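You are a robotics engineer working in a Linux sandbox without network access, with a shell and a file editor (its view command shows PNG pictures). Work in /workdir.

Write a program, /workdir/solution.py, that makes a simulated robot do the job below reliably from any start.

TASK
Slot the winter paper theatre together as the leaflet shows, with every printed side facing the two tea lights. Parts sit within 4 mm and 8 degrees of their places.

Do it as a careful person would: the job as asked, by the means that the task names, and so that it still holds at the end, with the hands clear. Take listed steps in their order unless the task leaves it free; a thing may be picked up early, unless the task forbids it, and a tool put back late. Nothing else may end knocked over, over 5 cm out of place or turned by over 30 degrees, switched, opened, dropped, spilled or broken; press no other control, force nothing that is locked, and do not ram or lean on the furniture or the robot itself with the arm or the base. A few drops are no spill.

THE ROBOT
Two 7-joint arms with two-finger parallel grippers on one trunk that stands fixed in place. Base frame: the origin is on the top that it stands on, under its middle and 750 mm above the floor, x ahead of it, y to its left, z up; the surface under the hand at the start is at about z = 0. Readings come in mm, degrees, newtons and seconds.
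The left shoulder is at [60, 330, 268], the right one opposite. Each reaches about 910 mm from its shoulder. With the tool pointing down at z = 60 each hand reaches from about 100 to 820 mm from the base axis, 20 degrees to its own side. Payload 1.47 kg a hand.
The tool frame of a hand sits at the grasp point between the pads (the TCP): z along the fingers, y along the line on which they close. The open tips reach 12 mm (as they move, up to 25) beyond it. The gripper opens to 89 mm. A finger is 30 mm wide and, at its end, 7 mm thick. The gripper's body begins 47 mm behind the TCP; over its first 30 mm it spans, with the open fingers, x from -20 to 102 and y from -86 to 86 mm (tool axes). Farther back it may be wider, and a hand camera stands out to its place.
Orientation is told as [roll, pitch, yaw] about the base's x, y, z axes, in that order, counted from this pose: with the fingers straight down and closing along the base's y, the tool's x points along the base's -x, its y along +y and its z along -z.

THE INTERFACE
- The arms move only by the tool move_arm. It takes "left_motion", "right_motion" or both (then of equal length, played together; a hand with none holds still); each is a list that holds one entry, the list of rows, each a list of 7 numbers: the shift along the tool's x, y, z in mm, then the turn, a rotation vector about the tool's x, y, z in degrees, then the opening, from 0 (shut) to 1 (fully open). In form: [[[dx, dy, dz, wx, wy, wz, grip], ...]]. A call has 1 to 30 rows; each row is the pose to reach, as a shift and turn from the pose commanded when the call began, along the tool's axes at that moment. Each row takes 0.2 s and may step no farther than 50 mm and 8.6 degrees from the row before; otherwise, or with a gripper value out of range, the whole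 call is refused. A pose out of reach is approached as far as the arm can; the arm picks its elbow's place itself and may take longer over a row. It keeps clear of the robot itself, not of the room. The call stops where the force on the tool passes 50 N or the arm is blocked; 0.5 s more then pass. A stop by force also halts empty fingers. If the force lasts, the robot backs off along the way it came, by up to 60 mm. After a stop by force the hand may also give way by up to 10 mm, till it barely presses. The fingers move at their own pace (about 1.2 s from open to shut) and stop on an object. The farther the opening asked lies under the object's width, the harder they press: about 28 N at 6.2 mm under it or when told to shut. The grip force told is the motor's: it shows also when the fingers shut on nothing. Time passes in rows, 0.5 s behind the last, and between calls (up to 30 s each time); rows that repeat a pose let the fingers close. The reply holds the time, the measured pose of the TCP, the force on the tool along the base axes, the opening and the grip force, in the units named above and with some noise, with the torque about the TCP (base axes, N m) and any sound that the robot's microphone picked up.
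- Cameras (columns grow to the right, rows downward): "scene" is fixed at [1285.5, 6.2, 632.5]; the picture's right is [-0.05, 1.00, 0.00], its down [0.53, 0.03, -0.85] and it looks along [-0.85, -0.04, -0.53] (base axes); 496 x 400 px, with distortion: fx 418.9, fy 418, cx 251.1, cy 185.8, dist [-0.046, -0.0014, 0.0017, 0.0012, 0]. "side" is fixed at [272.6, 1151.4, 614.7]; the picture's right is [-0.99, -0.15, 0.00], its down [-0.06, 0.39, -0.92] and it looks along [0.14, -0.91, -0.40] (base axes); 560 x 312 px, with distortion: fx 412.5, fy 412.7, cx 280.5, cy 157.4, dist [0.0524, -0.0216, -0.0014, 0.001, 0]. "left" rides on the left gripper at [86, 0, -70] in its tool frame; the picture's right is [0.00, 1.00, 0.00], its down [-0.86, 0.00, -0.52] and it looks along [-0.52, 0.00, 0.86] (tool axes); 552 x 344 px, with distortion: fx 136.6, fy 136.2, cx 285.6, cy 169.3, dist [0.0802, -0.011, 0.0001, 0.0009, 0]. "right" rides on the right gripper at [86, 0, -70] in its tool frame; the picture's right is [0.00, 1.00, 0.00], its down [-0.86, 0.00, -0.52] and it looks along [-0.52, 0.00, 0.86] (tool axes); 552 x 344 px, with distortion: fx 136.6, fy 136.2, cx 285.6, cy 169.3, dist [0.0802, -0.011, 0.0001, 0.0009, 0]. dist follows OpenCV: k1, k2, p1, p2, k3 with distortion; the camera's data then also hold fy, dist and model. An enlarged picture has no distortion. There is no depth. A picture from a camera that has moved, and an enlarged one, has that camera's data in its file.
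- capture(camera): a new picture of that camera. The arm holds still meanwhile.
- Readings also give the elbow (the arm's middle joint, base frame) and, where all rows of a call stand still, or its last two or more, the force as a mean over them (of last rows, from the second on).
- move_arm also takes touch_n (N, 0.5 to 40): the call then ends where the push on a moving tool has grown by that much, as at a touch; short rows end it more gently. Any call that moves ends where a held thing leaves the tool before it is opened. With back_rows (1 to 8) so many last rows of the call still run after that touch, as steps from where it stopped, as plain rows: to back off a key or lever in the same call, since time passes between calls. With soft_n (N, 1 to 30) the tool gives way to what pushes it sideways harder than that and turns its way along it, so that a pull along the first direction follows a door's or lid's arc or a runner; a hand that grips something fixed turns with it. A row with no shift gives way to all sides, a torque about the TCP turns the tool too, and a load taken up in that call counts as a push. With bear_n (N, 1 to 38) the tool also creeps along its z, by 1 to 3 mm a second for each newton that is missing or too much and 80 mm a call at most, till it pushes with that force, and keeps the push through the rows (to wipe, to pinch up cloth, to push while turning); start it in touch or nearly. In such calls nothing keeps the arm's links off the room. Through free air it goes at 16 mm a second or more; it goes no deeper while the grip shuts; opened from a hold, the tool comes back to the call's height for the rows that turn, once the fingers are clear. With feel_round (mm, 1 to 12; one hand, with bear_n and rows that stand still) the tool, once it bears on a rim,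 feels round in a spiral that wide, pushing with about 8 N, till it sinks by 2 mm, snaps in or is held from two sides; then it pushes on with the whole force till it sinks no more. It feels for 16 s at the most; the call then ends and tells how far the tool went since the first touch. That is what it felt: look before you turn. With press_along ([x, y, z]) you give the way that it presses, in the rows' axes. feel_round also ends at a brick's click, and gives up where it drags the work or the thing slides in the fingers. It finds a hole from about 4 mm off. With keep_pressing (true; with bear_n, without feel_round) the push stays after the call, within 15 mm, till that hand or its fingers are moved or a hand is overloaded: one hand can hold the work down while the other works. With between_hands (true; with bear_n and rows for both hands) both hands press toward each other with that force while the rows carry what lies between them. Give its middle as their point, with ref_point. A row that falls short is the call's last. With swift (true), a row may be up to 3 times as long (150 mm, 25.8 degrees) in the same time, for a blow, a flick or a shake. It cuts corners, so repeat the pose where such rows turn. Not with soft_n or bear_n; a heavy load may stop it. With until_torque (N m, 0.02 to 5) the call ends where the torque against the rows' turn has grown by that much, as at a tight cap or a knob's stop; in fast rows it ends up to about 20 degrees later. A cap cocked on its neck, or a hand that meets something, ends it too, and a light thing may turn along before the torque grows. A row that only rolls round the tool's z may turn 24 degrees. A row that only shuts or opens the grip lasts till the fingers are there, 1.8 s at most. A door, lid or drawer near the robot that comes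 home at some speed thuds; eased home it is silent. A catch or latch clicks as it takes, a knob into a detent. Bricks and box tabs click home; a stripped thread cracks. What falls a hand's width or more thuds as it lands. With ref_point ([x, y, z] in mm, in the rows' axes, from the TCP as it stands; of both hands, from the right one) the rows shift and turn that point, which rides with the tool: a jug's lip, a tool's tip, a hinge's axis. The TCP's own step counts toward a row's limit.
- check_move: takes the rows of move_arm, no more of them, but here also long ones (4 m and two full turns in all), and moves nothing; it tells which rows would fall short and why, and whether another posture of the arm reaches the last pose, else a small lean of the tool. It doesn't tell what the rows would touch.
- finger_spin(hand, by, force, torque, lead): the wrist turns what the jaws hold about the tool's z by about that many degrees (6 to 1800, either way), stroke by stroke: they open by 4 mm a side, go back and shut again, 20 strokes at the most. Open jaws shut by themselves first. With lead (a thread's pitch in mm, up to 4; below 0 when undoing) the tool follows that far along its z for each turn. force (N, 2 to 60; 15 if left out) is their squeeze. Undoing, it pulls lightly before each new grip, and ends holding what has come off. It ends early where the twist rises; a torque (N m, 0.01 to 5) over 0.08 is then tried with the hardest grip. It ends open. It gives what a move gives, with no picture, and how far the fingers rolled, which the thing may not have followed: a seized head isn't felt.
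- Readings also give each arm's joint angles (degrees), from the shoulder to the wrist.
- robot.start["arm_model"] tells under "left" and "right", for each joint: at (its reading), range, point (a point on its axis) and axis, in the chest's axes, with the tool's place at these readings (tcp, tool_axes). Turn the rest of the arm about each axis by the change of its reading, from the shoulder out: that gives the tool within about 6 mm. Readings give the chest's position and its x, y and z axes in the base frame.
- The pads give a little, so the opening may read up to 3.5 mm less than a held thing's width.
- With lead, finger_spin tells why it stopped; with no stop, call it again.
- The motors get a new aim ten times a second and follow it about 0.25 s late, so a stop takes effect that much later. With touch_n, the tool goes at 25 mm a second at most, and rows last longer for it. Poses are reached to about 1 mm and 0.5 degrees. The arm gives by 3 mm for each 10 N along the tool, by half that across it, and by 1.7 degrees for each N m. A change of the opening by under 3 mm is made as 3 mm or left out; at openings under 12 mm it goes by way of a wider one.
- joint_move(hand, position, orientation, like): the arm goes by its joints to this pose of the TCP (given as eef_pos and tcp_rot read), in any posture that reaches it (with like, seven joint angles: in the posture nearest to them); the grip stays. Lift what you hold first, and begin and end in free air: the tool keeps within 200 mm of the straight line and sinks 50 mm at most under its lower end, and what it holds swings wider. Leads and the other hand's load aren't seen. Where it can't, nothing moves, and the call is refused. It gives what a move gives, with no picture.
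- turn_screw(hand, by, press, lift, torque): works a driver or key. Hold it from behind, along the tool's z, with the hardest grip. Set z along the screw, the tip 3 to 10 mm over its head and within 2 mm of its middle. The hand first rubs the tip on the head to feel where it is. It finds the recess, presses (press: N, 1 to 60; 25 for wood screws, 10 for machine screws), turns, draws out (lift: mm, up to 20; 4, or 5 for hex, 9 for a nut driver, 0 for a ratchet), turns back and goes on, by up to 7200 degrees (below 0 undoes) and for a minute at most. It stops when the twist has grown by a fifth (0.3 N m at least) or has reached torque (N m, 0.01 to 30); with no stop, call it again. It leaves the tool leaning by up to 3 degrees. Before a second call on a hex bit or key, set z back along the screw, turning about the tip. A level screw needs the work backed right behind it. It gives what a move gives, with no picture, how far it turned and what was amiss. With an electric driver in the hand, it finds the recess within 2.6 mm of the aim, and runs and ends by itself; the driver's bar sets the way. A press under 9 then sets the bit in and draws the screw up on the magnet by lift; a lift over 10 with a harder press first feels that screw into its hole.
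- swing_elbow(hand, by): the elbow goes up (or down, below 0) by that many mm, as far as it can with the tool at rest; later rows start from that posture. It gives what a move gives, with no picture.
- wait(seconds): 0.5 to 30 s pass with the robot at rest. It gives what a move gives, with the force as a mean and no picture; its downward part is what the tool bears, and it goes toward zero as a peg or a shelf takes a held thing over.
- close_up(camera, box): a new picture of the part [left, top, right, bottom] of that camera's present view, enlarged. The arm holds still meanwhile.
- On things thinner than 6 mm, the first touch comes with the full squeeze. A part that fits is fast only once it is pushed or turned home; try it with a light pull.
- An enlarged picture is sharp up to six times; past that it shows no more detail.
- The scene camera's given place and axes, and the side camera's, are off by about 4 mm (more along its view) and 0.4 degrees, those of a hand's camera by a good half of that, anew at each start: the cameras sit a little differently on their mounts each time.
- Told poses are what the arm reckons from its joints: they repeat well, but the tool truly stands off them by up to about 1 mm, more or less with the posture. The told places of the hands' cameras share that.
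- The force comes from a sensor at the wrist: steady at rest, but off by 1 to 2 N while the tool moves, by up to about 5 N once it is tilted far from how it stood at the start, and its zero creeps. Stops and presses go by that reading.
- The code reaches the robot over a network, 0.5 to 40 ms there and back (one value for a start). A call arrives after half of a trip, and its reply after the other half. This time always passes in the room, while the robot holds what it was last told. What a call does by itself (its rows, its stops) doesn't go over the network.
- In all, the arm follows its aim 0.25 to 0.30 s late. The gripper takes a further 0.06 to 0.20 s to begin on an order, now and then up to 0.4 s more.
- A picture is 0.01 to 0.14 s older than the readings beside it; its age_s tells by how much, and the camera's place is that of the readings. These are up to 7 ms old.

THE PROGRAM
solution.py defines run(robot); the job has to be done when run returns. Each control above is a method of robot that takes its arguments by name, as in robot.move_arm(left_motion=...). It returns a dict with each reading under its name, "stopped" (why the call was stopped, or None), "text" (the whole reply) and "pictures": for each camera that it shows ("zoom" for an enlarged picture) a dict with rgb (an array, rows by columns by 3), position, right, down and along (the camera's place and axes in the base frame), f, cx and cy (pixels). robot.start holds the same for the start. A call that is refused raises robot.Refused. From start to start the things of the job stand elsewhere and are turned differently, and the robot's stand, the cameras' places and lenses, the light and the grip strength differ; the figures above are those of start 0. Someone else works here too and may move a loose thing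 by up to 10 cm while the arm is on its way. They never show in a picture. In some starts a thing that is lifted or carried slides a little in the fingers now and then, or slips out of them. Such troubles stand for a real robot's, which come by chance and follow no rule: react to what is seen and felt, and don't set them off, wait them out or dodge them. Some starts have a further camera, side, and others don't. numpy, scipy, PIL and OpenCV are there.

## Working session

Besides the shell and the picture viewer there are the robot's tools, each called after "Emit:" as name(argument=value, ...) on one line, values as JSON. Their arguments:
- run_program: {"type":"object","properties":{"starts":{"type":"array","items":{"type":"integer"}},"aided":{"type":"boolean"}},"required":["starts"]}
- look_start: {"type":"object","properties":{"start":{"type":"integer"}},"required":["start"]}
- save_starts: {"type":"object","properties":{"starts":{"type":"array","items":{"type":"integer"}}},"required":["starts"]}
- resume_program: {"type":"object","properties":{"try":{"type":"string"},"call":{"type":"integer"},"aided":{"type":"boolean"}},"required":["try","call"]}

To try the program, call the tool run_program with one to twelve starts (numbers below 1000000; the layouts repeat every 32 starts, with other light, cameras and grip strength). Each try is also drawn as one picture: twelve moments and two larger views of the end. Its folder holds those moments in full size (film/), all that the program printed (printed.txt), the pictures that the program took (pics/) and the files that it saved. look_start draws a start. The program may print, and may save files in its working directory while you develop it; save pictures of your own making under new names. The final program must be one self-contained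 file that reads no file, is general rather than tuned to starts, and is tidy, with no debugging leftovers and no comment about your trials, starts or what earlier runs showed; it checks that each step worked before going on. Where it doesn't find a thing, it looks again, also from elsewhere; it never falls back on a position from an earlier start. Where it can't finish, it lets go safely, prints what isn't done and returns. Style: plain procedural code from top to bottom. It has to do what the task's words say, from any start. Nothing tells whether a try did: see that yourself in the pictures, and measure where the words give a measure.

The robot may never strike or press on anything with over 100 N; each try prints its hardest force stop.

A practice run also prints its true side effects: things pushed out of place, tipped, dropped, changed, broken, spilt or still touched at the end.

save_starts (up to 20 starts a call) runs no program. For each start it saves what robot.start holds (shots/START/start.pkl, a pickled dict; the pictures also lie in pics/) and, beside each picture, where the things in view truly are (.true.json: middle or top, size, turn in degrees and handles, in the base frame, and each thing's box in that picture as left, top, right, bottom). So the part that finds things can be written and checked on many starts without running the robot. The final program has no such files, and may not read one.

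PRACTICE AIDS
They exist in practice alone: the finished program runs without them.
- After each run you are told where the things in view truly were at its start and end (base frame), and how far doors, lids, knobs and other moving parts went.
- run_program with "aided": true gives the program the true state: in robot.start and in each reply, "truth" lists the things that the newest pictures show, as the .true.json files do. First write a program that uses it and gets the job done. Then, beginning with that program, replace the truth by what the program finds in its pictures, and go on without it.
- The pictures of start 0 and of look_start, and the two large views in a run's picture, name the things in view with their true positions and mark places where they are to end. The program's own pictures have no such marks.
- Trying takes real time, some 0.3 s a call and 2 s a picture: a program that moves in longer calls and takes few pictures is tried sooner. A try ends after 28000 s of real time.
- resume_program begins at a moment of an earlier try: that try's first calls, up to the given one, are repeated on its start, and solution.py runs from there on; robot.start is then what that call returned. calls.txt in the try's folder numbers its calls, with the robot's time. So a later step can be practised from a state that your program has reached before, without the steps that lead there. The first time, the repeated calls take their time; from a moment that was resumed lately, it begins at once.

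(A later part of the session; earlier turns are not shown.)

```bash
cd /workdir && cat src/58_light.py src/64_recover.py
```

```text
# ---------------------------------------------------------------- finding a tea light that stands or lies anyhow

def light_match(sightings, rows, width):
    """For each row (the middle of a tea light's body, and the bearing and tilt of its flame), how well it shows: by
    the body's colour, by a step in brightness along its silhouette, and by the yellow of the flame."""
    middles = np.float32(rows[:, None, :3])
    flames = np.float32(Rotation.from_euler("yz", rows[:, :2:-1], degrees=True).apply([0, 0, 1])[:, None])
    wicks, total, seen = middles + 16 * flames, 0, len(sightings)
    for view in sightings:
        camera = np.float32(view["pose"])
        outward = np.cross(middles - camera[:3, 3], np.float32(ring(1, 0, 18)) @ camera[:3, :3].T)
        outward /= norm(outward, axis=2, keepdims=True)
        along = (outward * flames).sum(2, keepdims=True)
        across = (outward - along * flames) / np.sqrt(np.maximum(1 - along ** 2, 0.06))
        rim = 9 * np.clip(4 * along, -1, 1) * flames + 18.5 * across
        sides = [middles + rim + side * width * outward for side in (-1, 1)]
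        (inner, open_to_view), (outer, _), (core, _) = (likeness(view, each) for each in (*sides, middles + rim / 2))
        body = (inner + core) / 2 * (1.3 - outer) - 0.3 - 0.3 * outer
        step = np.abs(np.subtract(*(sample(view, view["tones"], each)[..., 2] for each in sides)))
        step = np.minimum(step / 0.15, 0.8) * np.minimum(np.minimum(inner, core) / 0.12, 1)
        flame, beside = (sample(view, view["tones"], wicks + each)[..., 1] for each in (0, 9 * outward[:, ::3]))
        yellow = np.clip((np.median(beside, 1)[:, None] - flame) / 0.38, 0, 0.4)
        total += (open_to_view * (body + step - 0.4) + yellow * np.minimum(2 * likeness(view, wicks)[0], 1)).mean(1)
        seen += open_to_view.mean(1)
    return 2 * total / seen


def find_light(sightings, name, spot, reach):
    """The support for the pose that fits a tea light best within `reach` of the spot, on the ground or on top of the
    panels, and that pose."""
    places, random = grid(span(reach, 7), span(reach, 7), [0]) + [*spot[:2], 0], np.random.default_rng(0)
    places[:, 2] = ground_under(places)
    places[distances_to([box(state["poses"]["stage"], (-75, 75), (-35, 85), (0, 20))], places)[:, 0] == 0, 2] = 114
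    places = places[distances_to(standing_boxes(name), places + [0, 0, 9]).min(1) > 8]
    places = places[distances_to(fixed_boxes(), places + [0, 0, 9]).min(1) > 20]
    ways = np.r_[[(9, 0, 0)], grid([19], range(0, 360, 45), [90, 135])]
    rows = (np.pad(places, ((0, 0), (0, 2)))[:, None] + np.pad(ways, ((0, 0), (2, 0)))).reshape(-1, 5)
    for size, count in ((6, 300), (4, 150), (3, 60), (2, 30), (1.5, 20), (1, 10), (0.5, 1)):
        views = blurred(sightings, spot, 0.4 * size)
        best, scores = best_shifts(lambda each: light_match(views, each, 1.5 + 0.6 * size), rows, count)
        rows = best.repeat(4000 // count, 0)
        rows = np.r_[best, rows + random.normal(size=rows.shape) * size * [0.5, 0.5, 0.3, 4, 2]]
    frame = pose(*best[0])
    if abs(frame[2, 2]) > 0.9:
        frame = pose(*best[0, :3], yaw_near(best[0, :3]))
    elif frame[2, 2] > 0.5:
        frame = frame @ pose(pitch=180)
    return scores[0], frame @ pose(z=-9)


def search_fallen_light(name):
    """Looks for a tea light round where it was last, wider and wider, and closely at whatever may be it. Notes how it
    lies; tells if it shows."""
    def look_round(spot, reach, turn):
        sightings = [sighting(view, name) for view in views_from_all_sides(spot, reach, turn)]
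        result = find_light(sightings, name, spot, reach)  # debug
        print("   fallen", name, reach, at(result[1], [0, 0, 17.5]).round(), round(np.degrees(np.arccos(result[1][2, 2]))), round(result[0], 2)); show(sightings, name, result[1], "fallen")  # debug
        return result  # debug
        return find_light(sightings, name, spot, reach)

    found = []
    for turn, reach in SEARCHES:
        support, frame = look_round(middle_of(name), reach, turn)
        found.append(look_round(frame[:3, 3], 42, turn + 60) if support > 0.35 else (support, frame))
        if found[-1][0] > 0.7:
            break
    support, frame = max(found, key=lambda option: option[0])
    if support > 0.45:
        set_loose(name, frame)
    return support > 0.45


# ---------------------------------------------------------------- a part that has slid in the fingers or fallen

def meet(name, poses):
    """Brings the held card and the other hand together in free air, that hand at one of these poses in the card's
    frame, the tools leaning toward each other; tells which pose it is, or None."""
    hand, held = state["parts"][name]
    places = grid((320, 420, 520), span(250, 125), (200, 280), (-30, 0, 30), (0, -25), (-20, 0, 20))
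    trays = np.array([at(state["poses"][rack], [*tray[:2], 0]) for rack, tray in TRAYS.items()])
    to_tray = norm(places[:, None, :2] - trays[:, :2], axis=2).min(1)
    to_stage = norm(places[:, :2] - state["poses"]["stage"][:2, 3], axis=1)
    costs = (places[:, 2] + norm(places[:, 3:], axis=1) + np.maximum(to_tray, 70) - np.minimum(to_stage, 200)) / 10
    for number, far in enumerate(poses):
        ways = {hand: held[2, :3], other(hand): far[:3, 2]}
        half = np.arccos(np.clip(ways[hand] @ far[:3, 2], -1, 1)) / 2
        turn, _ = Rotation.align_vectors([[0, side * np.sin(half), -np.cos(half)] for side in (-1, 1)],
                                         [ways[each] for each in HANDS])
        centred = twist([0, 0, 0, *turn.as_rotvec(degrees=True)]) @ pose(z=-CARDS[name]["height"] / 2)
        frames = np.array([pose(*place) @ centred for place in places])
        rooms = np.min([comfort(hand, raised(frames @ inv(held), -25), grip_width(hand)),
                        comfort(other(hand), raised(frames @ far, -25), 20),
                        [box_gap(part_boxes(name, frame), standing_boxes() + fixed_boxes()) for frame in frames]], 0)
        for best in np.argsort(costs - np.minimum(rooms, 45))[:3]:
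            print("   meet", number, places[best], round(rooms[best]))  # debug
            if rooms[best] > 20 and bring(hand, frames[best] @ inv(held)) and travel(other(hand), frames[best] @ far):
                return number
    return None


def slanted(pads, frame, slant):
    """The pose of a card that is pinched edge to edge, turned so that its normal has that share along the line on
    which the pads close."""
    normal = pads[:3, :3].T @ frame[:3, 1]
    wanted = normal * [1, 0, 1] / norm(normal[::2]) * np.sqrt(1 - slant ** 2) + [0, slant, 0]
    return pads @ twist([0, 0, 0, *np.degrees(np.cross(normal, wanted))]) @ inv(pads) @ frame


def measure_held(name):
    """Corrects how the card lies in the fingers. The other hand's camera shows that, with the hand's own where the
    card is pinched by its edges. The jaws leave it free to swing round the pads, and to have been mistaken for its
    other side."""
    hand, before = state["parts"][name][0], state["parts"][name]
    pinched, pads = grip_width(hand) > 6, tool_pose(hand) @ pose(z=15)
    views = [look(each, surroundings(name)) for each in (HANDS if pinched else [other(hand)])]
    frames = [pads @ pose(pitch=swing) @ inv(pads) @ part_pose(name) for swing in span(36, 4)]
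    squared = np.r_[0, 0, 0, np.cross([0, 1, 0], before[1][1, :3])]
    free = np.eye(6) - np.outer(squared, squared) if pinched else ALONG_PADS
    for margin, size in ((14, 9), (4, 2.5)):
        sightings = [held_sighting(view, name, margin) for view in views]
        frame = refit(sightings, name, frames, size, free)
        frames = [slanted(pads, frame, before[1][1, 1]) if pinched else frame] * 6
        state["parts"][name] = (hand, inv(tool_pose(hand)) @ frames[0])
    turned = refit(sightings, name, flipped(name, np.array(frames[:1]))[1:].repeat(2, 0), 2.5, ALONG_PADS)
    supports = [support_for(sightings, name, frame) + 0.3 * max(print_match(sightings, name, frame[None])[0], 0)
                for frame in (frames[0], turned)]
    print("   held", untwist(inv(tool_pose(hand) @ before[1]) @ frames[0]).round(1), np.round(supports, 2)); show(sightings, name, frames[0], "held", before=before)  # debug
    if supports[1] > supports[0] + 0.025:
        state["parts"][name] = (hand, inv(tool_pose(hand)) @ turned)
    if max(supports) < SURE:
        state["parts"][name] = before


def inspect(name):
    """Has the other hand's camera look at the held card along the line on which the fingers close, from behind."""
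    hand, held = state["parts"][name]
    turn = inv(held)
    turn[:3, 3] = 0, 0, CARDS[name]["height"] / 2
    poses = [turn @ pose(roll=side) @ pose(yaw=roll) @ pose(-60, 0, -110)
             for side in (-90, 90) for roll in (0, 180, 90, -90)]
    set_grip(other(hand), 20)
    if meet(name, [each for each in poses if each[1, 2] < 0.7]) is not None:
        measure_held(name)


def room_beside(grasps, holding, width):
    """The room that a hand has to take a card in each of these grasps, beside the one that holds it."""
    boxes = hand_boxes(holding, width + 6)
    return np.array([3 * min(box_gap(hand_boxes(grasp @ pose(z=-back), 18), boxes) for back in (0, 40)) - 8
                     for grasp in grasps])


def room_above(name, holding, width):
    """The room that a grasp leaves for the other hand to take the card from above."""
    ways = grid((CARDS[name]["grip"], CARDS[name]["height"] - 10), (0, 180), (-30, 0, 30))
    rooms = room_beside([finger_pose(0, *way, 3) for way in ways], holding, width)
    return (np.minimum(rooms, 24) - 8 * (ways[:, 0] != ways[0, 0]) - np.abs(ways[:, 2]) / 6).max()


def times_tried(grasp, tried):
    return sum(norm((grasp - each)[:3, 3]) < 12 for each in tried)


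def taking_grasps(name, tried):
    """The best grasps for the other hand to take the held card in: so that it can set it down, or else so that it
    can pass it back."""
    giver, held = state["parts"][name]
    grasps, costs = face_grasps(name)
    rooms, leans = room_beside(grasps, inv(held), grip_width(giver)), np.array([lean_of(grasp) for grasp in grasps])
    costs = costs + [4 * times_tried(grasp, tried) for grasp in grasps]
    usable = (rooms > 0) & (leans < 35)
    if usable.any():
        taking = rooms[None, usable, None]
        _, (scores,) = best_carry(name, [other(giver)], grasps[usable], (costs + leans / 3)[usable], taking)
        if scores.max() > 0:
            return grasps[usable][np.argsort(-scores)[:6]]
    usable = (rooms > 0) & (leans < 125)
    usable[np.flatnonzero(usable)[np.argsort(costs[usable])[60:]]] = False
    usable |= (rooms > 0) & (costs < 5) & (CARDS[name]["width"] < 60)
    scores = np.minimum(rooms[usable], [room_above(name, grasp, 3) for grasp in grasps[usable]]) - 2 * costs[usable]
    return grasps[usable][np.argsort(-scores)[:6]]


def hand_over(name, tried):
    """Passes the card to the other hand, and looks how it lies in the hand that has it in the end."""
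    giver, grasps = state["parts"][name][0], taking_grasps(name, tried)
    taker, pinched = other(giver), grip_width(giver) > 6
    set_grip(taker, 18)
    number = meet(name, grasps @ pose(z=-55))
    if number is None:
        raise Unfinished(f"the {name} cannot be passed to the other hand")
    grasp = grasps[number]
    print("   hand over", giver, "to", taker, untwist(grasp @ DOWN).round())  # debug
    if pinched:
        measure_held(name)
    target = pose(*-tool_pose(giver)[:3, 2] * pinched) @ part_pose(name) @ grasp
    if norm(untwist(inv(tool_pose(taker)) @ target)[3:]) > 30:
        return
    glide(taker, target @ pose(z=-55), 5)
    if not glide(taker, target, 3, touch_n=3):
        with suppress(Dropped):
            set_grip(taker, 0)
    print("   taken", grip_width(taker), state["reading"][taker + "_wrist_force"])  # debug
    if holds(taker) and grip_width(taker) < 5:
        note_held(name, taker, grasp)
    else:
        tried.append(grasp)
    leaving = other(state["parts"][name][0])
    set_grip(leaving, grip_width(leaving) + 11)
    glide(leaving, tool_pose(leaving) @ pose(z=-60), 8)
    inspect(name)


def settled(name, frame):
    """The card's pose, laid flat on the ground if it is nearly so."""
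    middle, up = at(frame, [0, 0, CARDS[name]["height"] / 2]), frame[:3, 1] * np.sign(frame[2, 1])
    if up[2] < np.cos(np.radians(3)) or abs(middle[2] - 1.5 - ground_under(middle)) > 2:
        return frame
    level = twist([*middle[:2], ground_under(middle) + 1.5, *np.degrees(np.cross(up, [0, 0, 1]))])
    return level @ pose(*-middle) @ frame


def search_card(name):
    """Looks for a card round where it was last, wider and wider, and notes where it is; the sightings that show it.
    Where no one search is sure, all their views together may still bear out one of their poses."""
    spot, seen, frames = middle_of(name), [], []
    places = resting_places(name) + [("stage", CARDS[name]["on_stage"] @ turn) for turn in turns_of(name)]
    seats = np.array([state["poses"][support] @ local for support, local in places])
    for turn, reach in SEARCHES:
        sightings = [sighting(view, name) for view in views_from_all_sides(spot, reach, turn)]
        frame = find_card(sightings, name, spot, reach, seats)
        print("   found", name, untwist(frame).round(), round(support_for(sightings, name, frame), 2), len(sightings)); show(sightings, name, frame, "found")  # debug
        if support_for(sightings, name, frame) > SURE:
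            break
        seen, frames = seen + sightings, frames + [frame]
    else:
        sightings, frame = seen, refit(seen, name, frames, 2.5)
        print("   pooled", name, untwist(frame).round(), round(support_for(sightings, name, frame), 2))  # debug
        if support_for(sightings, name, frame) < SURE / 3:
            raise Unfinished(f"the {name} cannot be found")
    misses = np.array([untwist(inv(seat) @ frame) for seat in seats])
    seated = (norm(misses[:, :3], axis=1) < 2.5) & (norm(misses[:, 3:], axis=1) < 7)
    set_loose(name, settled(name, frame))
    if seated.any():
        state["parts"][name] = places[seated.argmax()]
    return sightings


def levelled(name, grasp, width):
    """A pinch as it is and, where the card lies askew, with the jaws level and as deep as its lower edge."""
    slope = np.arcsin((part_pose(name) @ grasp)[2, 1])
    if not 7 < np.degrees(abs(slope)) < 35:
        return [(grasp, width)]
    across = width * np.cos(slope) + 3 * abs(np.sin(slope))
    middle = grasp @ pose(z=tip_reach(width), roll=np.degrees(slope))
    return [(grasp, width), (middle @ pose(z=width / 2 * abs(np.sin(slope)) - tip_reach(across)), across)]


def loose_grasps(name):
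    """The ways to pick up a loose card: each as the grasp, the width held, the opening that needs room, and a cost.
    As a last resort only shut fingers need room, since a card that is leant on gives way in its slot."""
    ways = [(grasp, 3, opening, cost + min(lean_of(grasp), 45) / 8 + tight)
            for grasp, cost in zip(*face_grasps(name)) for opening, tight in ((16, 0), (10, 3), (0, 22))]
    spares = (24, 18) if name == "night sky" else (10, 6)
    for rank, (x, z, angle, width) in enumerate(PINCHES[name]):
        for roll, yaw, tilt in grid((-90, 90), (-90, 90), (0, -15, 15)):
            square = pose(x, 0, z, pitch=-angle) @ pose(roll=roll) @ finger_pose(0, -1.5, yaw, tilt, width)
            low_side = 10 * np.sign(square[1, 0] * square[1, 2])
            lowest = at(square, grid([low_side], [1.5 - width / 2, width / 2 - 1.5], [24]))
            if not tilt or depth_inside(name, lowest).min() > 0:
                ways += [(grasp, across, across + spare, 8 + rank / 2 + abs(tilt) / 4 + 3 * narrow + 4 * askew)
                         for askew, (grasp, across) in enumerate(levelled(name, square, width))
                         for narrow, spare in enumerate(spares)]
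    return ways


def ways_out(name, rim, floor):
    """The shifts over the floor that give a part with that rim the most room."""
    middle = middle_of(name)
    walls = np.array([each for each in standing_boxes(name) + low_boxes() + fixed_boxes() if top_of(each) > floor + 1])
    ways = at(pose(yaw=yaw_near(middle)), np.concatenate([ring(length, 0, 24) for length in (20, 35, 50, 70, 95)]))
    gaps = distances_to(walls, rim * [1, 1, 0] + [0, 0, floor + 1.5] + ways[:, None])
    rooms = np.minimum((gaps - [40 * (top_of(each) > floor + 55) for each in walls]).min(2), 24)
    scores = rooms.min(1) + rooms.mean(1) - norm(ways, axis=1) / 10 - (norm(middle + ways, axis=1) - norm(middle)) / 12
    walls[:, 3, :3] = np.maximum(walls[:, 3, :3] - 1, 1.5)
    paths = ways[:, None, None] * np.linspace(0, 1, 25)[:, None, None]
    touching = np.array([(distances_to(walls, rim + path).min(2) == 0).sum(1) for path in paths])
    free = (touching.max(1) <= touching[:, 0]) & [ground_under(middle + way) == floor for way in ways]
    return ways[free][np.argsort(-scores[free])[:8]]


def rim_of(name, count):
    """Points along the edges of a part where it lies."""
    if name in LIGHTS:
        return at(part_pose(name), np.r_[ring(18.5, 0, count // 2), ring(18.5, 18, count // 2)])
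    return at(part_pose(name), card_edges(name, 1, count)[0])


def shoving_poses(name, way, floor):
    """Where the shut finger tips can start to slide a part that way: behind its edge, or on a card's face. Each as the
    tool's pose, whether it pushes the edge, and a cost."""
    options, rim = [], rim_of(name, 300)
    if name in CARDS:
        inner = card_edges(name, 8, 80)[2]
        spot = inner[(np.minimum(depth_inside(name, inner), 8) - norm(inner - inner.mean(0), axis=1) / 20).argmax()]
        options = [(pose(*at(part_pose(name), spot), yaw) @ finger_pose(0, 1.5, 0, tilt, 0), False, 20 + abs(tilt) / 3)
                   for yaw in range(0, 360, 30) for tilt in (0, -15, 15)]
    track = pose(*rim.mean(0)[:2], floor, np.degrees(np.arctan2(way[1], way[0])))
    rim = at(inv(track), rim)
    thick, tilts = (16, (0, -22, 22)) if name in LIGHTS else (11, [0])
    for yaw, length, width in ((90, thick, 19), (270, thick, 19), (0, 19, thick), (180, 19, thick)):
        for aside in (0, -3, 3):
            start = track @ pose(rim[np.abs(rim[:, 1] - aside) < width, 0].min(initial=0) - length, aside)
            options += [(start @ finger_pose(0, 1.5, yaw, tilt, 0), True, length / 2 + abs(aside) + abs(tilt) / 8 - 5)
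                        for tilt in tilts if ground_under(start[:3, 3]) == floor and (yaw % 180 or not tilt)]
    return options


def shove(name):
    """Slides a part that lies hemmed in to where there is more room; tells if there is such a place."""
    rim = rim_of(name, 80)
    floor, options = ground_under(rim[rim[:, 2].argmin()]), []
    for rank, way in enumerate(ways_out(name, rim, floor)):
        starts = shoving_poses(name, way, floor)
        tools = np.array([tool for tool, _, _ in starts])
        for hand in HANDS if starts else ():
            rooms = np.min([comfort(hand, pose(*way * share) @ tools, 0, rise, name=name)
                            for share, rise in ((0, 80), (0.5, 0), (1, 80))], 0)
            options += [(min(room, 20) - cost - 2 * rank, hand, way, tool, pushes)
                        for room, (tool, pushes, cost) in zip(rooms, starts) if room > 0]
    if not options:
        return False
    _, hand, way, tool, pushes = max(options, key=lambda option: option[0])
    print("   shove", name, way.round(), hand, pushes, round(_), len(options))  # debug
    set_grip(hand, 0)
    if bring(hand, raised(tool, 90)):
        if not glide(hand, raised(tool, 7), 5, touch_n=4):
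            glide(hand, raised(tool, -5), 0.8, touch_n=2)
            print("   touched", (tool_pose(hand) - tool)[2, 3].round(1))  # debug
            if pushes:
                glide(hand, raised(tool_pose(hand), 1.5))
                glide(hand, pose(*way * (1 + 4 / norm(way))) @ tool_pose(hand), 4, touch_n=4)
            else:
                glide(hand, pose(*way) @ tool_pose(hand), 4, bear_n=3, press_along=(-tool_pose(hand)[2, :3]).tolist())
            print("   shoved", (tool_pose(hand) - tool)[:3, 3].round(1))  # debug
        lift(hand, 90)
    note_lost(name)
    return True


def pick_up(name, sightings, tried):
    """Picks up a loose card by its faces or, where it lies flat, by its edges, and not where it has been tried."""
    frame, options = part_pose(name), []
    ways = [way for way in loose_grasps(name) if (frame @ way[0])[2, 2] < -0.4]
    tools = np.array([frame @ grasp @ pose(z=-3 * (width > 3)) for grasp, width, _, _ in ways])
    held_widths, openings = np.array([way[1:3] for way in ways]).T
    for hand in HANDS:
        rooms = np.min([comfort(hand, tools @ pose(z=-back), widths, rise, part_boxes(name, frame), name)
                        for back, widths, rise in ((0, openings, 80), (45, openings, 80),
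                                                   (0, np.minimum(held_widths, openings), 0))], 0)
        options += [(min(room, 16) + min(room, 90) / 100 - way[3] - 8 * times_tried(way[0], tried), hand, way)
                    for room, way in zip(rooms, ways) if room > 0]
    options = [(merit + (12 if lean_of(way[0]) < 35 else max(room_above(name, *way[:2]), -4) / 2), hand, way)
               for merit, hand, way in sorted(options, key=lambda option: -option[0])[:80]]
    merit, hand, way = max(options, key=lambda option: option[0], default=(-99, None, None))
    if merit < -6 and shove(name):
        return
    if not options:
        raise Unfinished(f"the {name} lies where no hand can take it")
    grasp, width, opening = *way[:2], max(way[2], 10)
    print("   pick up", name, hand, round(merit), "of", len(options), untwist(grasp).round(), width, opening)  # debug
    tried.append(grasp)
    set_grip(hand, opening)
    before = frame @ grasp @ pose(z=-45)
    if bring(hand, raised(before, 80)) and not glide(hand, before, 5, touch_n=4):
        sightings = sightings + [sighting(look(hand, surroundings(name)), name)]
        set_loose(name, settled(name, refit(sightings, name, [frame] * 10, 2)))
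        print("   close", untwist(inv(frame) @ part_pose(name)).round(1), round(support_for(sightings[-1:], name, part_pose(name)), 2)); show(sightings[-1:], name, part_pose(name), "close")  # debug
        target = part_pose(name) @ grasp
        glide(hand, target @ pose(z=-45), 5)
        if not glide(hand, target @ pose(z=-7), 4, touch_n=3):
            glide(hand, target @ pose(z=5 * (width > 3)), 0.6, touch_n=2)
        print("   reached", untwist(inv(target) @ tool_pose(hand)).round(1))  # debug
        if (inv(target) @ tool_pose(hand))[2, 3] > -4:
            set_grip(hand, 0, max(tip_reach(width) - tip_reach(opening), 0))
            print("   shut", grip_width(hand))  # debug
            if holds(hand) and abs(grip_width(hand) - width) < 5:
                note_held(name, hand, grasp)
                lift(hand, 120)
                if width == 3:
                    inspect(name)
                return
        set_grip(hand, opening)
        glide(hand, target @ pose(z=-45), 5)
    lift(hand, 80)
    note_lost(name)


def body_grasps():
    """The ways to take a tea light across its body from any side: the tool's poses in its frame, the tool's poses
    over the spot where it is then set down as upright as the hand can, and a cost for each."""
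    ways = []
    for lean in span(150, 7.5):
        leaning = np.clip(lean, -45, 55)
        tilt = np.radians(abs(lean - leaning))
        height = 9 * abs(np.cos(tilt)) + 18.5 * np.sin(tilt)
        for slide, shallow in ((0, 0), (-6, 0), (6, 0), (0, 7 * abs(np.cos(np.radians(lean))))):
            tool = pose(slide, z=tip_reach(37) - 4 + shallow) @ DOWN
            ways.append((pose(z=9, pitch=lean) @ tool, pose(z=height, pitch=leaning) @ tool,
                         abs(lean) / 10 + abs(slide) + shallow))
    return [np.array(each) for each in zip(*ways)]


def stand_up(name):
    """Finds a tea light that may have tumbled. Unless it stands in its well, a hand takes it across its body and sets
    it on a rack's plate, so far upright that it tips onto its base. Tells if it was found."""
    if not search_fallen_light(name):
        return False
    well, upright = LIGHTS[name]["on_stage"], part_pose(name)[2, 2] > 0.9
    if upright and norm((state["poses"]["stage"] @ well - part_pose(name))[:2, 3]) < 4:
        state["parts"][name] = ("stage", well)
        return True
    grasps, as_upright, costs = body_grasps()
    taking = rooms_at(name, state["parts"][name], HANDS, grasps, True)
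    kept = np.argsort(-merits(taking, taking, costs).max(0))[:12]
    place, table = best_carry(name, HANDS, as_upright[kept], costs[kept], taking[:, kept], False)
    print("   stand up", name, table.max().round(), untwist(grasps[kept[table.max(0).argmax()]] @ DOWN).round(), taking.max().round(), place[0])  # debug
    if table.max() <= 0:
        if upright and plan(name)[0] > -3 or shove(name):
            return True
        raise Unfinished(f"the {name} lies where no hand can take it")
    number, best = table.max(1).argmax(), kept[table.max(0).argmax()]
    hand, target = HANDS[number], part_pose(name) @ turns_of(name)[taking[number, best].argmax()] @ grasps[best]
    opening, holding, _ = LIGHTS[name]["jaws"]
    set_grip(hand, opening)
    arrived = bring(hand, raised(target, 70))
    note_lost(name)
    if arrived:
        if not glide(hand, target, 4, touch_n=4):
            set_grip(hand, holding)
        print("   gripped", grip_width(hand))  # debug
        if holds(hand):
            state["parts"][name] = (hand, inv(as_upright[best]))
        lift(hand, 70)
        if holds(hand):
            put(name, *place)
    return True
```

```bash
cd /workdir && cat src/60_plan.py src/62_handle.py src/65_stage.py src/66_job.py
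```

```text
# ---------------------------------------------------------------- choosing how to hold a part

def finger_pose(x, height, yaw, tilt, width, slide=0):
    """The tool's pose in a part's frame, with the lowest corner of the finger tips at that height."""
    corner = 15.5 * abs(np.sin(np.radians(tilt)))
    return pose(x, 0, height + corner, yaw) @ pose(slide, pitch=tilt) @ pose(z=tip_reach(width)) @ DOWN


def lean_of(grasp):
    """The angle by which the tool leans from the part's upright."""
    return np.degrees(np.arccos(np.clip(-grasp[2, 2], -1, 1)))


def usual_grasps(name):
    """The ways to hold a part that stands, as the tool's poses in the part's frame, and a cost for each. The sleigh
    and the tea lights belong so close to the curtain that the hand leans away from it, with the jaws along it."""
    grip = PARTS[name]["grip"]
    if name in LIGHTS:
        ways = [(finger_pose(0, grip, 90, tilt, 37, slide), abs(tilt + 20) / 5)
                for tilt, slide in ((-15, -6), (-20, -4), (-28, 0), (-36, 3), (-45, 5))]
    elif name == "sleigh":
        along_its_ends = pose(2.3, 0, 25, pitch=-13.2) @ pose(z=-25)
        ways = [(along_its_ends @ finger_pose(0, grip, 90, tilt, 39, slide), abs(tilt + 20) / 3 + 9 - slide)
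                for tilt, slide in ((-16, 5), (-20, 6), (-20, 9), (-24, 9), (-29, 9), (-35, 9))]
    else:
        ways = [(finger_pose(x, grip, yaw, tilt, 3), abs(tilt) / 3 + abs(x) / 8)
                for yaw in ([0] if name in COMBS else [0, 180]) for x in (span(50, 25) if name in PANELS else [0])
                for tilt in (span(14, 7) if name in COMBS else span(40 if x else 30, 10)) if x * tilt >= 0]
    return np.array([grasp for grasp, _ in ways]), np.array([cost for _, cost in ways])


@cache
def face_grasps(name):
    """The ways to take a card by its faces from any side, and a cost for each that grows as the hold gets poorer."""
    ways, heights = [], np.arange(100, -100, -1)
    for angle, x in grid([-15, 15, *range(-150, 210, 30)], span(75, 15)):
        frame = pose(z=CARDS[name]["height"] / 2, pitch=angle) @ pose(x)
        covered = (depth_inside(name, at(frame, grid(span(15, 1), [0], heights))) > 0).reshape(31, -1).sum(0)
        first = (covered > 0).argmax()
        for depth in (10, 15, 22, 32):
            area = covered[:first + depth].sum()
            ways += [(frame @ finger_pose(0, heights[first] - depth, yaw, 0, 3), abs(x) / 12 + max(0, 350 - area) / 40)
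                     for yaw in (0, 180) if area > 80]
    return np.array([grasp for grasp, _ in ways]), np.array([cost for _, cost in ways])


def turns_of(name):
    """The turns that leave the part looking the same."""
    return [pose(yaw=turn) for turn in range(0, 360, 18 if name in LIGHTS else 180 if name in COMBS else 360)]


def rise_over(support, frame):
    """How far a part at `frame` must rise to pass over what stands on that support."""
    tops = [top_of(each) for name, (stands_on, _) in state["parts"].items() if stands_on == support
            for each in part_boxes(name, part_pose(name))]
    return max(70, max(tops, default=0) + 30 - frame[2, 3])


def rooms_at(name, place, hands, grasps, taking=False):
    """For each hand, grasp and turn of the part, the clearance on the way straight down to it at that place."""
    frame, opening = state["poses"][place[0]] @ place[1], PARTS[name]["jaws"][0 if taking else 2]
    tools = [frame @ turn @ grasp for grasp in grasps for turn in turns_of(name)]
    return np.reshape([comfort(hand, tools, opening, rise_over(place[0], frame), part_boxes(name, frame), name)
                       for hand in hands], (len(hands), len(grasps), -1))


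def resting_places(name):
    """The free places in the racks where the part can be set down to be taken up otherwise."""
    free = [card for each, card in CARDS.items() if each == name or state["parts"][each][0] == "stage"]
    if name in LIGHTS:
        return [(card["rack"], raised(card["in_rack"], 8)) for card in free]
    return [(card["rack"], card["in_rack"] @ pose(yaw=turn)) for card in free for turn in (0, 180)
            if card["foot"] >= CARDS[name]["foot"]]


def merits(taking, placing, costs):
    """For each hand and grasp, how well it suits both ends of a carry; 0 or less where it does not."""
    room = np.minimum(taking.max(2), placing.max(2))
    merit = np.where(room > 0, (np.minimum(room, 28) + np.minimum(room, 80) / 100) * (1 - costs / 28), room)
    return np.where(costs < 22, merit, -99)


def ease_of_putting(name):
    """The merit of the best way to set the part in its place on the stage."""
    grasps, costs = usual_grasps(name)
    placing = rooms_at(name, ("stage", PARTS[name]["on_stage"]), HANDS, grasps)
    return merits(placing, placing, costs).max()


def best_carry(name, hands, grasps, costs, taking, to_stage=True):
    """Where to carry the part next, and the merit of each hand and grasp for that. It is the part's place on the
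    stage or, where no one grasp serves both for `taking` it and for placing it, a resting place."""
    goal, (usual, usual_costs) = ("stage", PARTS[name]["on_stage"]), usual_grasps(name)
    best = goal, merits(taking, rooms_at(name, goal, hands, grasps), costs) - 99 * (not to_stage)
    if best[1].max() < 7 and merits(taking, taking, costs).max() > 0:
        placing = rooms_at(name, goal, HANDS, usual)
        for rest in resting_places(name):
            legs = merits(taking, rooms_at(name, rest, hands, grasps), costs) / 2
            if legs.max() > max(best[1].max(), 0) and best[1].max() < 10:
                onward = merits(rooms_at(name, rest, HANDS, usual, True), placing, usual_costs)
                legs = np.minimum(legs, onward.max() / 2)
                best = (rest, legs) if legs.max() > max(best[1].max(), 0) else best
    return best


def plan(name):
    """How to take up a part that stands: the merit, the hand, and the grasp with the part turned to suit it."""
    grasps, costs = usual_grasps(name)
    taking = rooms_at(name, state["parts"][name], HANDS, grasps, True)
    _, table = best_carry(name, HANDS, grasps, costs, taking)
    hand, grasp = np.unravel_index(table.argmax(), table.shape)
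    return table.max(), HANDS[hand], grasps[grasp], turns_of(name)[taking[hand, grasp].argmax()]


# ---------------------------------------------------------------- taking a part and setting it down

def still_there(hand, thing, reach):
    """Measures the thing afresh from where the hand is; tells if it is within `reach` of where it was."""
    if thing in LIGHTS:
        return measure_light(look(hand, around(state["poses"][thing], 36)), thing)
    middle = state["poses"][thing] @ pose(40 * (thing == "panel rack"))
    return measure(look(hand, around(middle, 150)), thing, reach)


def approach(hand, support, local, rise, near):
    """Brings the tool to `near` above its pose `local` on the support, by way of `rise` above it. Where the stage
    or a rack does not show as it was, the hand goes up again and looks for it. Tells if the tool is there."""
    def target(height):
        return raised(state["poses"][support] @ local, height)

    for found_again in (False, True):
        before = state["poses"][support]
        if not bring(hand, target(rise)):
            return False
        if still_there(hand, support, 8) or found_again:
            stopped = glide(hand, target(near + 10), 5, touch_n=6)
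            if not stopped and (still_there(hand, support, 6) or found_again):
                glide(hand, target(near), 2.5, touch_n=4)
                return True
            lift(hand, (target(rise) - tool_pose(hand))[2, 3])
            if stopped:
                return False
        if support in LIGHTS:
            return False
        if not search(support, 120):
            raise Unfinished(f"the {support} cannot be found")
        if norm((state["poses"][support] - before)[:2, 3]) > 5:
            return False
    return False


def note_held(name, hand, grasp):
    """Notes the part as held in that grasp, but for how far the tool stands off it along the pads."""
    miss = untwist(inv(tool_pose(hand)) @ part_pose(name) @ grasp)
    state["parts"][name] = (hand, twist(miss @ ALONG_PADS) @ inv(grasp))


def take(name):
    """Takes the part up from where it stands; one that is not there has to be looked for. Tells if any of the usual
    grasps has room."""
    merit, hand, grasp, turn = plan(name)
    print(name, hand, "merit", round(merit), "grasp", untwist(grasp @ DOWN).round())  # debug
    if merit <= -3:
        if ease_of_putting(name) <= -3:
            raise Unfinished(f"no hand reaches the place of the {name}")
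        return False
    part, (support, local) = PARTS[name], state["parts"][name]
    state["parts"][name] = support, local @ turn
    rise = rise_over(support, part_pose(name))
    set_grip(hand, part["jaws"][0])
    if approach(hand, support, local @ turn @ grasp, rise, part["height"] - part["grip"] + 4):
        if not glide(hand, part_pose(name) @ grasp, 4, touch_n=6):
            set_grip(hand, part["jaws"][1])
            print("   gripped", untwist(inv(part_pose(name) @ grasp) @ tool_pose(hand)).round(1), grip_width(hand), state["reading"][hand + "_finger_force"])  # debug
            if holds(hand):
                note_held(name, hand, grasp)
            else:
                set_grip(hand, part["jaws"][0])
        if state["parts"][name][0] != hand:
            note_lost(name)
        lift(hand, rise)
        tell(hand, name, "lifted")  # debug
    else:
        note_lost(name)
    return True


def rub(hand, seat, support, shifts):
    """Bears lightly on the held part while it passes level through these shifts (x, y) from its seat."""
    tool = tool_pose(hand)
    corners = np.r_[[tool[:2, 3]], seat[:2, 3] + shifts @ state["poses"][support][:2, :2].T]
    steps = np.linspace(0, 4 / 3, 25)[1:] * len(shifts)
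    path = [np.interp(steps, range(len(corners)), each) for each in corners.T]
    rows = [[*spot, 0, 0, 0, grip_of(hand)] for spot in at(inv(tool), np.c_[(*path, 0 * steps + tool[2, 3])]).tolist()]
    call("move_arm", **{hand + "_motion": [rows]}, bear_n=4, press_along=(-tool[2, :3]).tolist())


def lower(hand, support, local, back, on_top):
    """Lowers the held part, `back` mm behind where the tool's pose `local` would seat it; how far short of its seat it
    stays. Where it catches, the hand rubs it round in small loops. A part that goes on top is swayed first, which tips
    the panels in the play of their slots till the notches meet, and ends in the middle."""
    def short():
        return (tool_pose(hand) - seat)[2, 3]

    seat, centre, sways = state["poses"][support] @ local, [(0, 0)], [[(0, -PLAY - 0.5)], [(0, PLAY + 0.5)]] * 2
    loops = [np.r_[ring(radius, 0, 8)[[*range(8), 0], :2], centre] for radius in (1.5, 3)]
    if glide(hand, state["poses"][support] @ pose(0, back, -5) @ local, 1, touch_n=3.5) and short() > 1.5:
        rub(hand, seat, support, [(0, back)])
        print("   bore", round(short(), 1))  # debug
    for shifts in sways + loops + sways if on_top else loops:
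        if short() > 3:
            rub(hand, seat, support, shifts)
            print("   swayed", round(short(), 1))  # debug
    if on_top and norm((tool_pose(hand) - seat)[:2, 3]) > 2.5:
        rub(hand, seat, support, centre)
    print("   lowered", untwist(inv(seat) @ tool_pose(hand)).round(1), "short", round(short(), 1), state["reading"][hand + "_wrist_force"])  # debug
    return short()


def put(name, support, local, allowed=3):
    """Sets the held part into that place, and lets go if it comes to rest within `allowed` of its seat, or is a tea
    light on a rack's plate; tells if so. A finger tips each panel to the back of its slot's play, so that the first
    comb meets them all alike."""
    hand, held = state["parts"][name]
    rise = rise_over(support, state["poses"][support] @ local)
    local = local @ turns_of(name)[rooms_at(name, (support, local), [hand], [inv(held)]).argmax()]
    back = PLAY if support == "stage" and name == COMBS[0] else 0
    if not approach(hand, support, pose(0, back) @ local @ inv(held), rise, PARTS[name]["sink"] + 5):
        return False
    tell(hand, name, "near")  # debug
    short = lower(hand, support, local @ inv(held), back, local[2, 3] > 100)
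    seated = -4 < short < allowed or name in LIGHTS and support != "stage"
    if seated:
        state["parts"][name] = (support, local)
        set_grip(hand, grip_width(hand) + 11)
        if support == "stage" and name in PANELS:
            glide(hand, pose(*state["poses"]["stage"][:3, 1] * (PLAY + 4.5)) @ tool_pose(hand), 1)
    tell(hand, name, "placed" if seated else "stuck")  # debug
    lift(hand, rise)
    leans()  # debug
    if seated and not in_place(hand, name):
        print("   NOT IN PLACE", name)  # debug
        note_lost(name)
    return seated


def in_place(hand, name):
    """Whether the part shows where it has been put, leaning as it may, to the hand's camera or the scene's."""
    still_there(hand, state["parts"][name][0], 6)
    if name in LIGHTS:
        state["poses"][name] = part_pose(name)
        return still_there(hand, name, 0) and norm((state["poses"][name] - part_pose(name))[:2, 3]) < 3
    frames = np.array([part_pose(name) @ pose(0, y, roll=roll) for y, roll in grid(span(4, 2), span(3, 1.5))])
    sightings = (sighting(look(camera, surroundings(name)), name) for camera in (hand, "scene"))
    return any(match([each], frames, card_edges(name, 2.5, 150), 2.5).max() > SURE / 2 for each in sightings)


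# ---------------------------------------------------------------- making room round the stage

def strains(steps, stage):
    """How hard each of these steps is, to take a part or to put it, with the stage at that pose and the earlier parts
    on it: next to 0 with room to spare, 1 with none."""
    known, eases = (state["poses"]["stage"], dict(state["parts"])), []
    state["poses"]["stage"] = stage
    for name, part in PARTS.items():
        if ("take", name) in steps:
            eases.append(rooms_at(name, state["parts"][name], HANDS, usual_grasps(name)[0], True).max() / 2.5)
        if ("put", name) in steps:
            eases.append(ease_of_putting(name))
        state["parts"][name] = ("stage", part["on_stage"])
    state["poses"]["stage"], state["parts"] = known
    return np.exp(-np.maximum(eases, -20) / 6)


def better_places():
    """Places close by for the stage, the best first, if some step is hard with the stage where it stands."""
    stage, waiting = state["poses"]["stage"], [name for name in PARTS if state["parts"][name][0] != "stage"]
    steps = [(action, name) for name in waiting for action in ("take", "put")
             if action == "put" or norm(middle_of(name) - stage[:3, 3]) < 280]
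    now = strains(steps, stage)
    print("   ease", (-6 * np.log(now)).round().astype(int))  # debug
    if now.max() < 0.15:
        return []
    tight = [step for step, strain in zip(steps, now) if strain > 0.03]
    walls = fixed_boxes() + low_boxes()[2:] + [each for name in waiting for each in part_boxes(name, part_pose(name))]
    options = []
    for way in np.r_[ring(32, 0, 8), [[0, 0, 0]]]:
        for turn in span(22, 11):
            gaps = [box_gap([box(stage @ pose(*way * share, turn * share), (-95, 95), (-100, 100), (0, 18))], walls)
                    for share in (0, 0.5, 1)]
            if min(gaps[1:]) >= min(gaps[0], 8):
                place, cost = stage @ pose(*way, turn), 0.05 + norm(way) / 1200 + abs(turn) / 600
                options.append((now[now > 0.03].sum() - strains(tight, place).sum() - cost, cost, place))
    options = [(now.sum() - strains(steps, place).sum() - cost, place)
               for gain, cost, place in sorted(options, key=lambda option: -option[0])[:10] if gain > 0]
    print("   places", [(round(e, 2), *untwist(inv(stage) @ p)[[0, 1, 5]].round().tolist()) for e, p in sorted(options, key=lambda option: -option[0])[:4]], len(options))  # debug
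    return [place for gain, place in sorted(options, key=lambda option: -option[0]) if gain > 0]


def shift_stage():
    """Slides the stage to a better place, if it needs one, by the wall between a well and its edge."""
    grasps = np.array([pose(x, y, 0, yaw + flip) @ finger_pose(0, 13.5, 0, 0, 26) for flip in (0, 180)
                       for x, y, yaw in ((-81, -70, 90), (81, -70, 90), (-62, -87.5, 0), (62, -87.5, 0))])
    for place in better_places():
        rooms = np.array([np.minimum(*(comfort(hand, raised(frame @ grasps, 6), 33, 80)
                                       for frame in (state["poses"]["stage"], place))) for hand in HANDS])
        if rooms.max() > 5:
            break
    else:
        return
    hand, grasp = HANDS[rooms.max(1).argmax()], grasps[rooms.max(0).argmax()]
    print("   shift stage", hand, untwist(grasp @ DOWN).round(), rooms.max().round(), untwist(inv(state["poses"]["stage"]) @ place).round())  # debug
    set_grip(hand, 33)
    if approach(hand, "stage", grasp, 90, 14):
        if not glide(hand, state["poses"]["stage"] @ grasp, 1, touch_n=3):
            set_grip(hand, 0)
            print("   gripped", grip_width(hand))  # debug
            if holds(hand):
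                glide(hand, place @ grasp, 1.5, touch_n=12)
                slid = tool_pose(hand) @ inv(grasp)
                state["poses"]["stage"] = state["judged"] = pose(*slid[:2, 3], 0, yaw_of(slid))
            set_grip(hand, 30)
        lift(hand, 90)
        if not search("stage", 48):
            raise Unfinished("the stage cannot be found")


def make_room():
    """Judges the stage's place at first, and again whenever it has been found somewhere else."""
    for _ in range(3):
        if norm((state["poses"]["stage"] - state["judged"])[:2, 3]) > 20:
            state["judged"] = state["poses"]["stage"]
            shift_stage()


# ---------------------------------------------------------------- the job

def deliver(name, tried):
    """Puts the held part in its place, or else where it can be taken up anew, or else into the other hand. After
    each miss it looks how the card lies in the fingers."""
    for to_stage, allowed in ((True, 3), (True, 4.5), (True, 4.5), (False, 4.5), (False, 4.5)):
        hand, held = state["parts"][name]
        place, merit = best_carry(name, [hand], [inv(held)], np.array([lean_of(inv(held)) / 3]),
                                  np.full((1, 1, 1), 99), to_stage)
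        print("   deliver", name, hand, place[0], place[1][:2, 3], merit.round())  # debug
        if merit.max() <= -3:
            break
        if put(name, *place, allowed if name in CARDS else 3):
            return
        if name in CARDS:
            inspect(name)
    if name in LIGHTS:
        raise Unfinished(f"the {name} cannot be set down")
    hand_over(name, tried)


def draw_back():
    """Takes the hands out from between things, along their fingers."""
    for hand in sorted(HANDS, key=lambda each: -state["openings"][each]):
        if tool_pose(hand)[2, 3] < 340:
            glide(hand, tool_pose(hand) @ pose(z=-70), 8)


def install(name):
    """Brings the part to its place on the stage, from wherever it is or gets to."""
    tried, sightings, light_searches = [], None, cycle((search_light, stand_up))
    state["barred"].clear()
    for _ in range(30):
        support = state["parts"][name][0]
        try:
            if support == "stage":
                return
            if support in HANDS:
                deliver(name, tried)
            elif support != "nowhere" and take(name):
                if sightings and state["parts"][name][0] in HANDS:
                    inspect(name)
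            elif name in CARDS:
                sightings = search_card(name)
                if state["parts"][name][0] in (name, support):
                    pick_up(name, sightings, tried)
            elif not any(next(light_searches)(name) for _ in range(2)):
                raise Unfinished(f"the {name} cannot be found")
        except Dropped:
            print(f"Slipped out of the fingers: the {name}.")
            note_lost(name)
            draw_back()
    raise Unfinished(f"the {name} does not go into its place")


def straighten(name):
    """Looks whether a crest leans, in its notches or with the whole theatre; if so, the jaws centre it."""
    leans, (grasps, costs) = grid(span(7, 0.5), span(18, 2)), usual_grasps(name)
    for _ in range(5):
        rooms = rooms_at(name, state["parts"][name], HANDS, grasps, True)
        table = merits(rooms, rooms, costs)
        hand, grasp = HANDS[table.max(1).argmax()], grasps[table.max(0).argmax()]
        set_grip(hand, 20)
        if approach(hand, "stage", state["parts"][name][1] @ grasp, 80, 70):
            frames = np.array([part_pose(name) @ pose(0, y, 20, roll=roll) @ pose(z=-20) for y, roll in leans])
            scores = match([sighting(look(hand, surroundings(name)), name)], frames, card_edges(name, 1.5, 150), 1.5)
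            print("   lean", name, leans[scores.argmax()], scores.max().round(2)); globals()["leans"]()  # debug
            if scores.max() > SURE and (np.abs(leans[scores.argmax()]) < (2, 5)).all():
                return
            set_grip(hand, 40)
            if not glide(hand, part_pose(name) @ grasp, 3, touch_n=3):
                set_grip(hand, 0)
                set_grip(hand, 14)
            lift(hand, 80)
    raise Unfinished(f"the {name} does not stand upright")


def let_go():
    """Sets down what a hand still holds, on the bare end of the figures' tray if it can get there."""
    for name, (hand, _) in list(state["parts"].items()):
        if hand in HANDS:
            try:
                spot = at(state["poses"]["figure rack"], [20, -150, tool_pose(hand)[2, 3]])
                target = pose(*(spot - tool_pose(hand)[:3, 3])) @ tool_pose(hand)
                if comfort(hand, [target], grip_width(hand))[0] > 10:
                    bring(hand, target)
                glide(hand, raised(tool_pose(hand), -tool_pose(hand)[2, 3]), 4, touch_n=3)
            except Dropped:
                pass
            note_lost(name)
            set_grip(hand, grip_width(hand) + 11)
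            lift(hand, 150)


def begin(robot):
    start = robot.start
    state.update(robot=robot, reading=start, poses={"nowhere": pose(z=-999)}, corrections={}, barred=[],
                 judged=np.eye(4), openings=dict.fromkeys(HANDS, 89),
                 parts={**{name: (card["rack"], card["in_rack"]) for name, card in CARDS.items()},
                        **dict.fromkeys(LIGHTS, ("nowhere", np.eye(4)))},
                 cameras={name: as_view(picture) for name, picture in start["pictures"].items()},
                 arms={hand: {"chest": np.array(start["chest position"], float), "swivel": 0,
                              **{key: np.array(value, float) for key, value in start["arm_model"][hand].items()}}
                       for hand in HANDS})
    for hand in HANDS:
        state["cameras"][hand]["pose"] = inv(tool_pose(hand)) @ state["cameras"][hand]["pose"]


def run(robot):
    begin(robot)
    try:
        survey()
        for name in PARTS:
            make_room()
            checkpoint(name)  # debug
            soft_install(name)  # debug
            continue  # debug
            install(name)
        for name in CRESTS:
            straighten(name)
        print("The theatre is put together.")
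    except (Unfinished, robot.Refused) as reason:
        left = [name for name, (support, _) in state["parts"].items() if support != "stage"]
        print(f"Stopped: {reason}. Not yet in place: {', '.join(left) or 'none of the parts'}.")
        let_go()
    for hand in HANDS:
        park(hand)
    finale()  # debug
```

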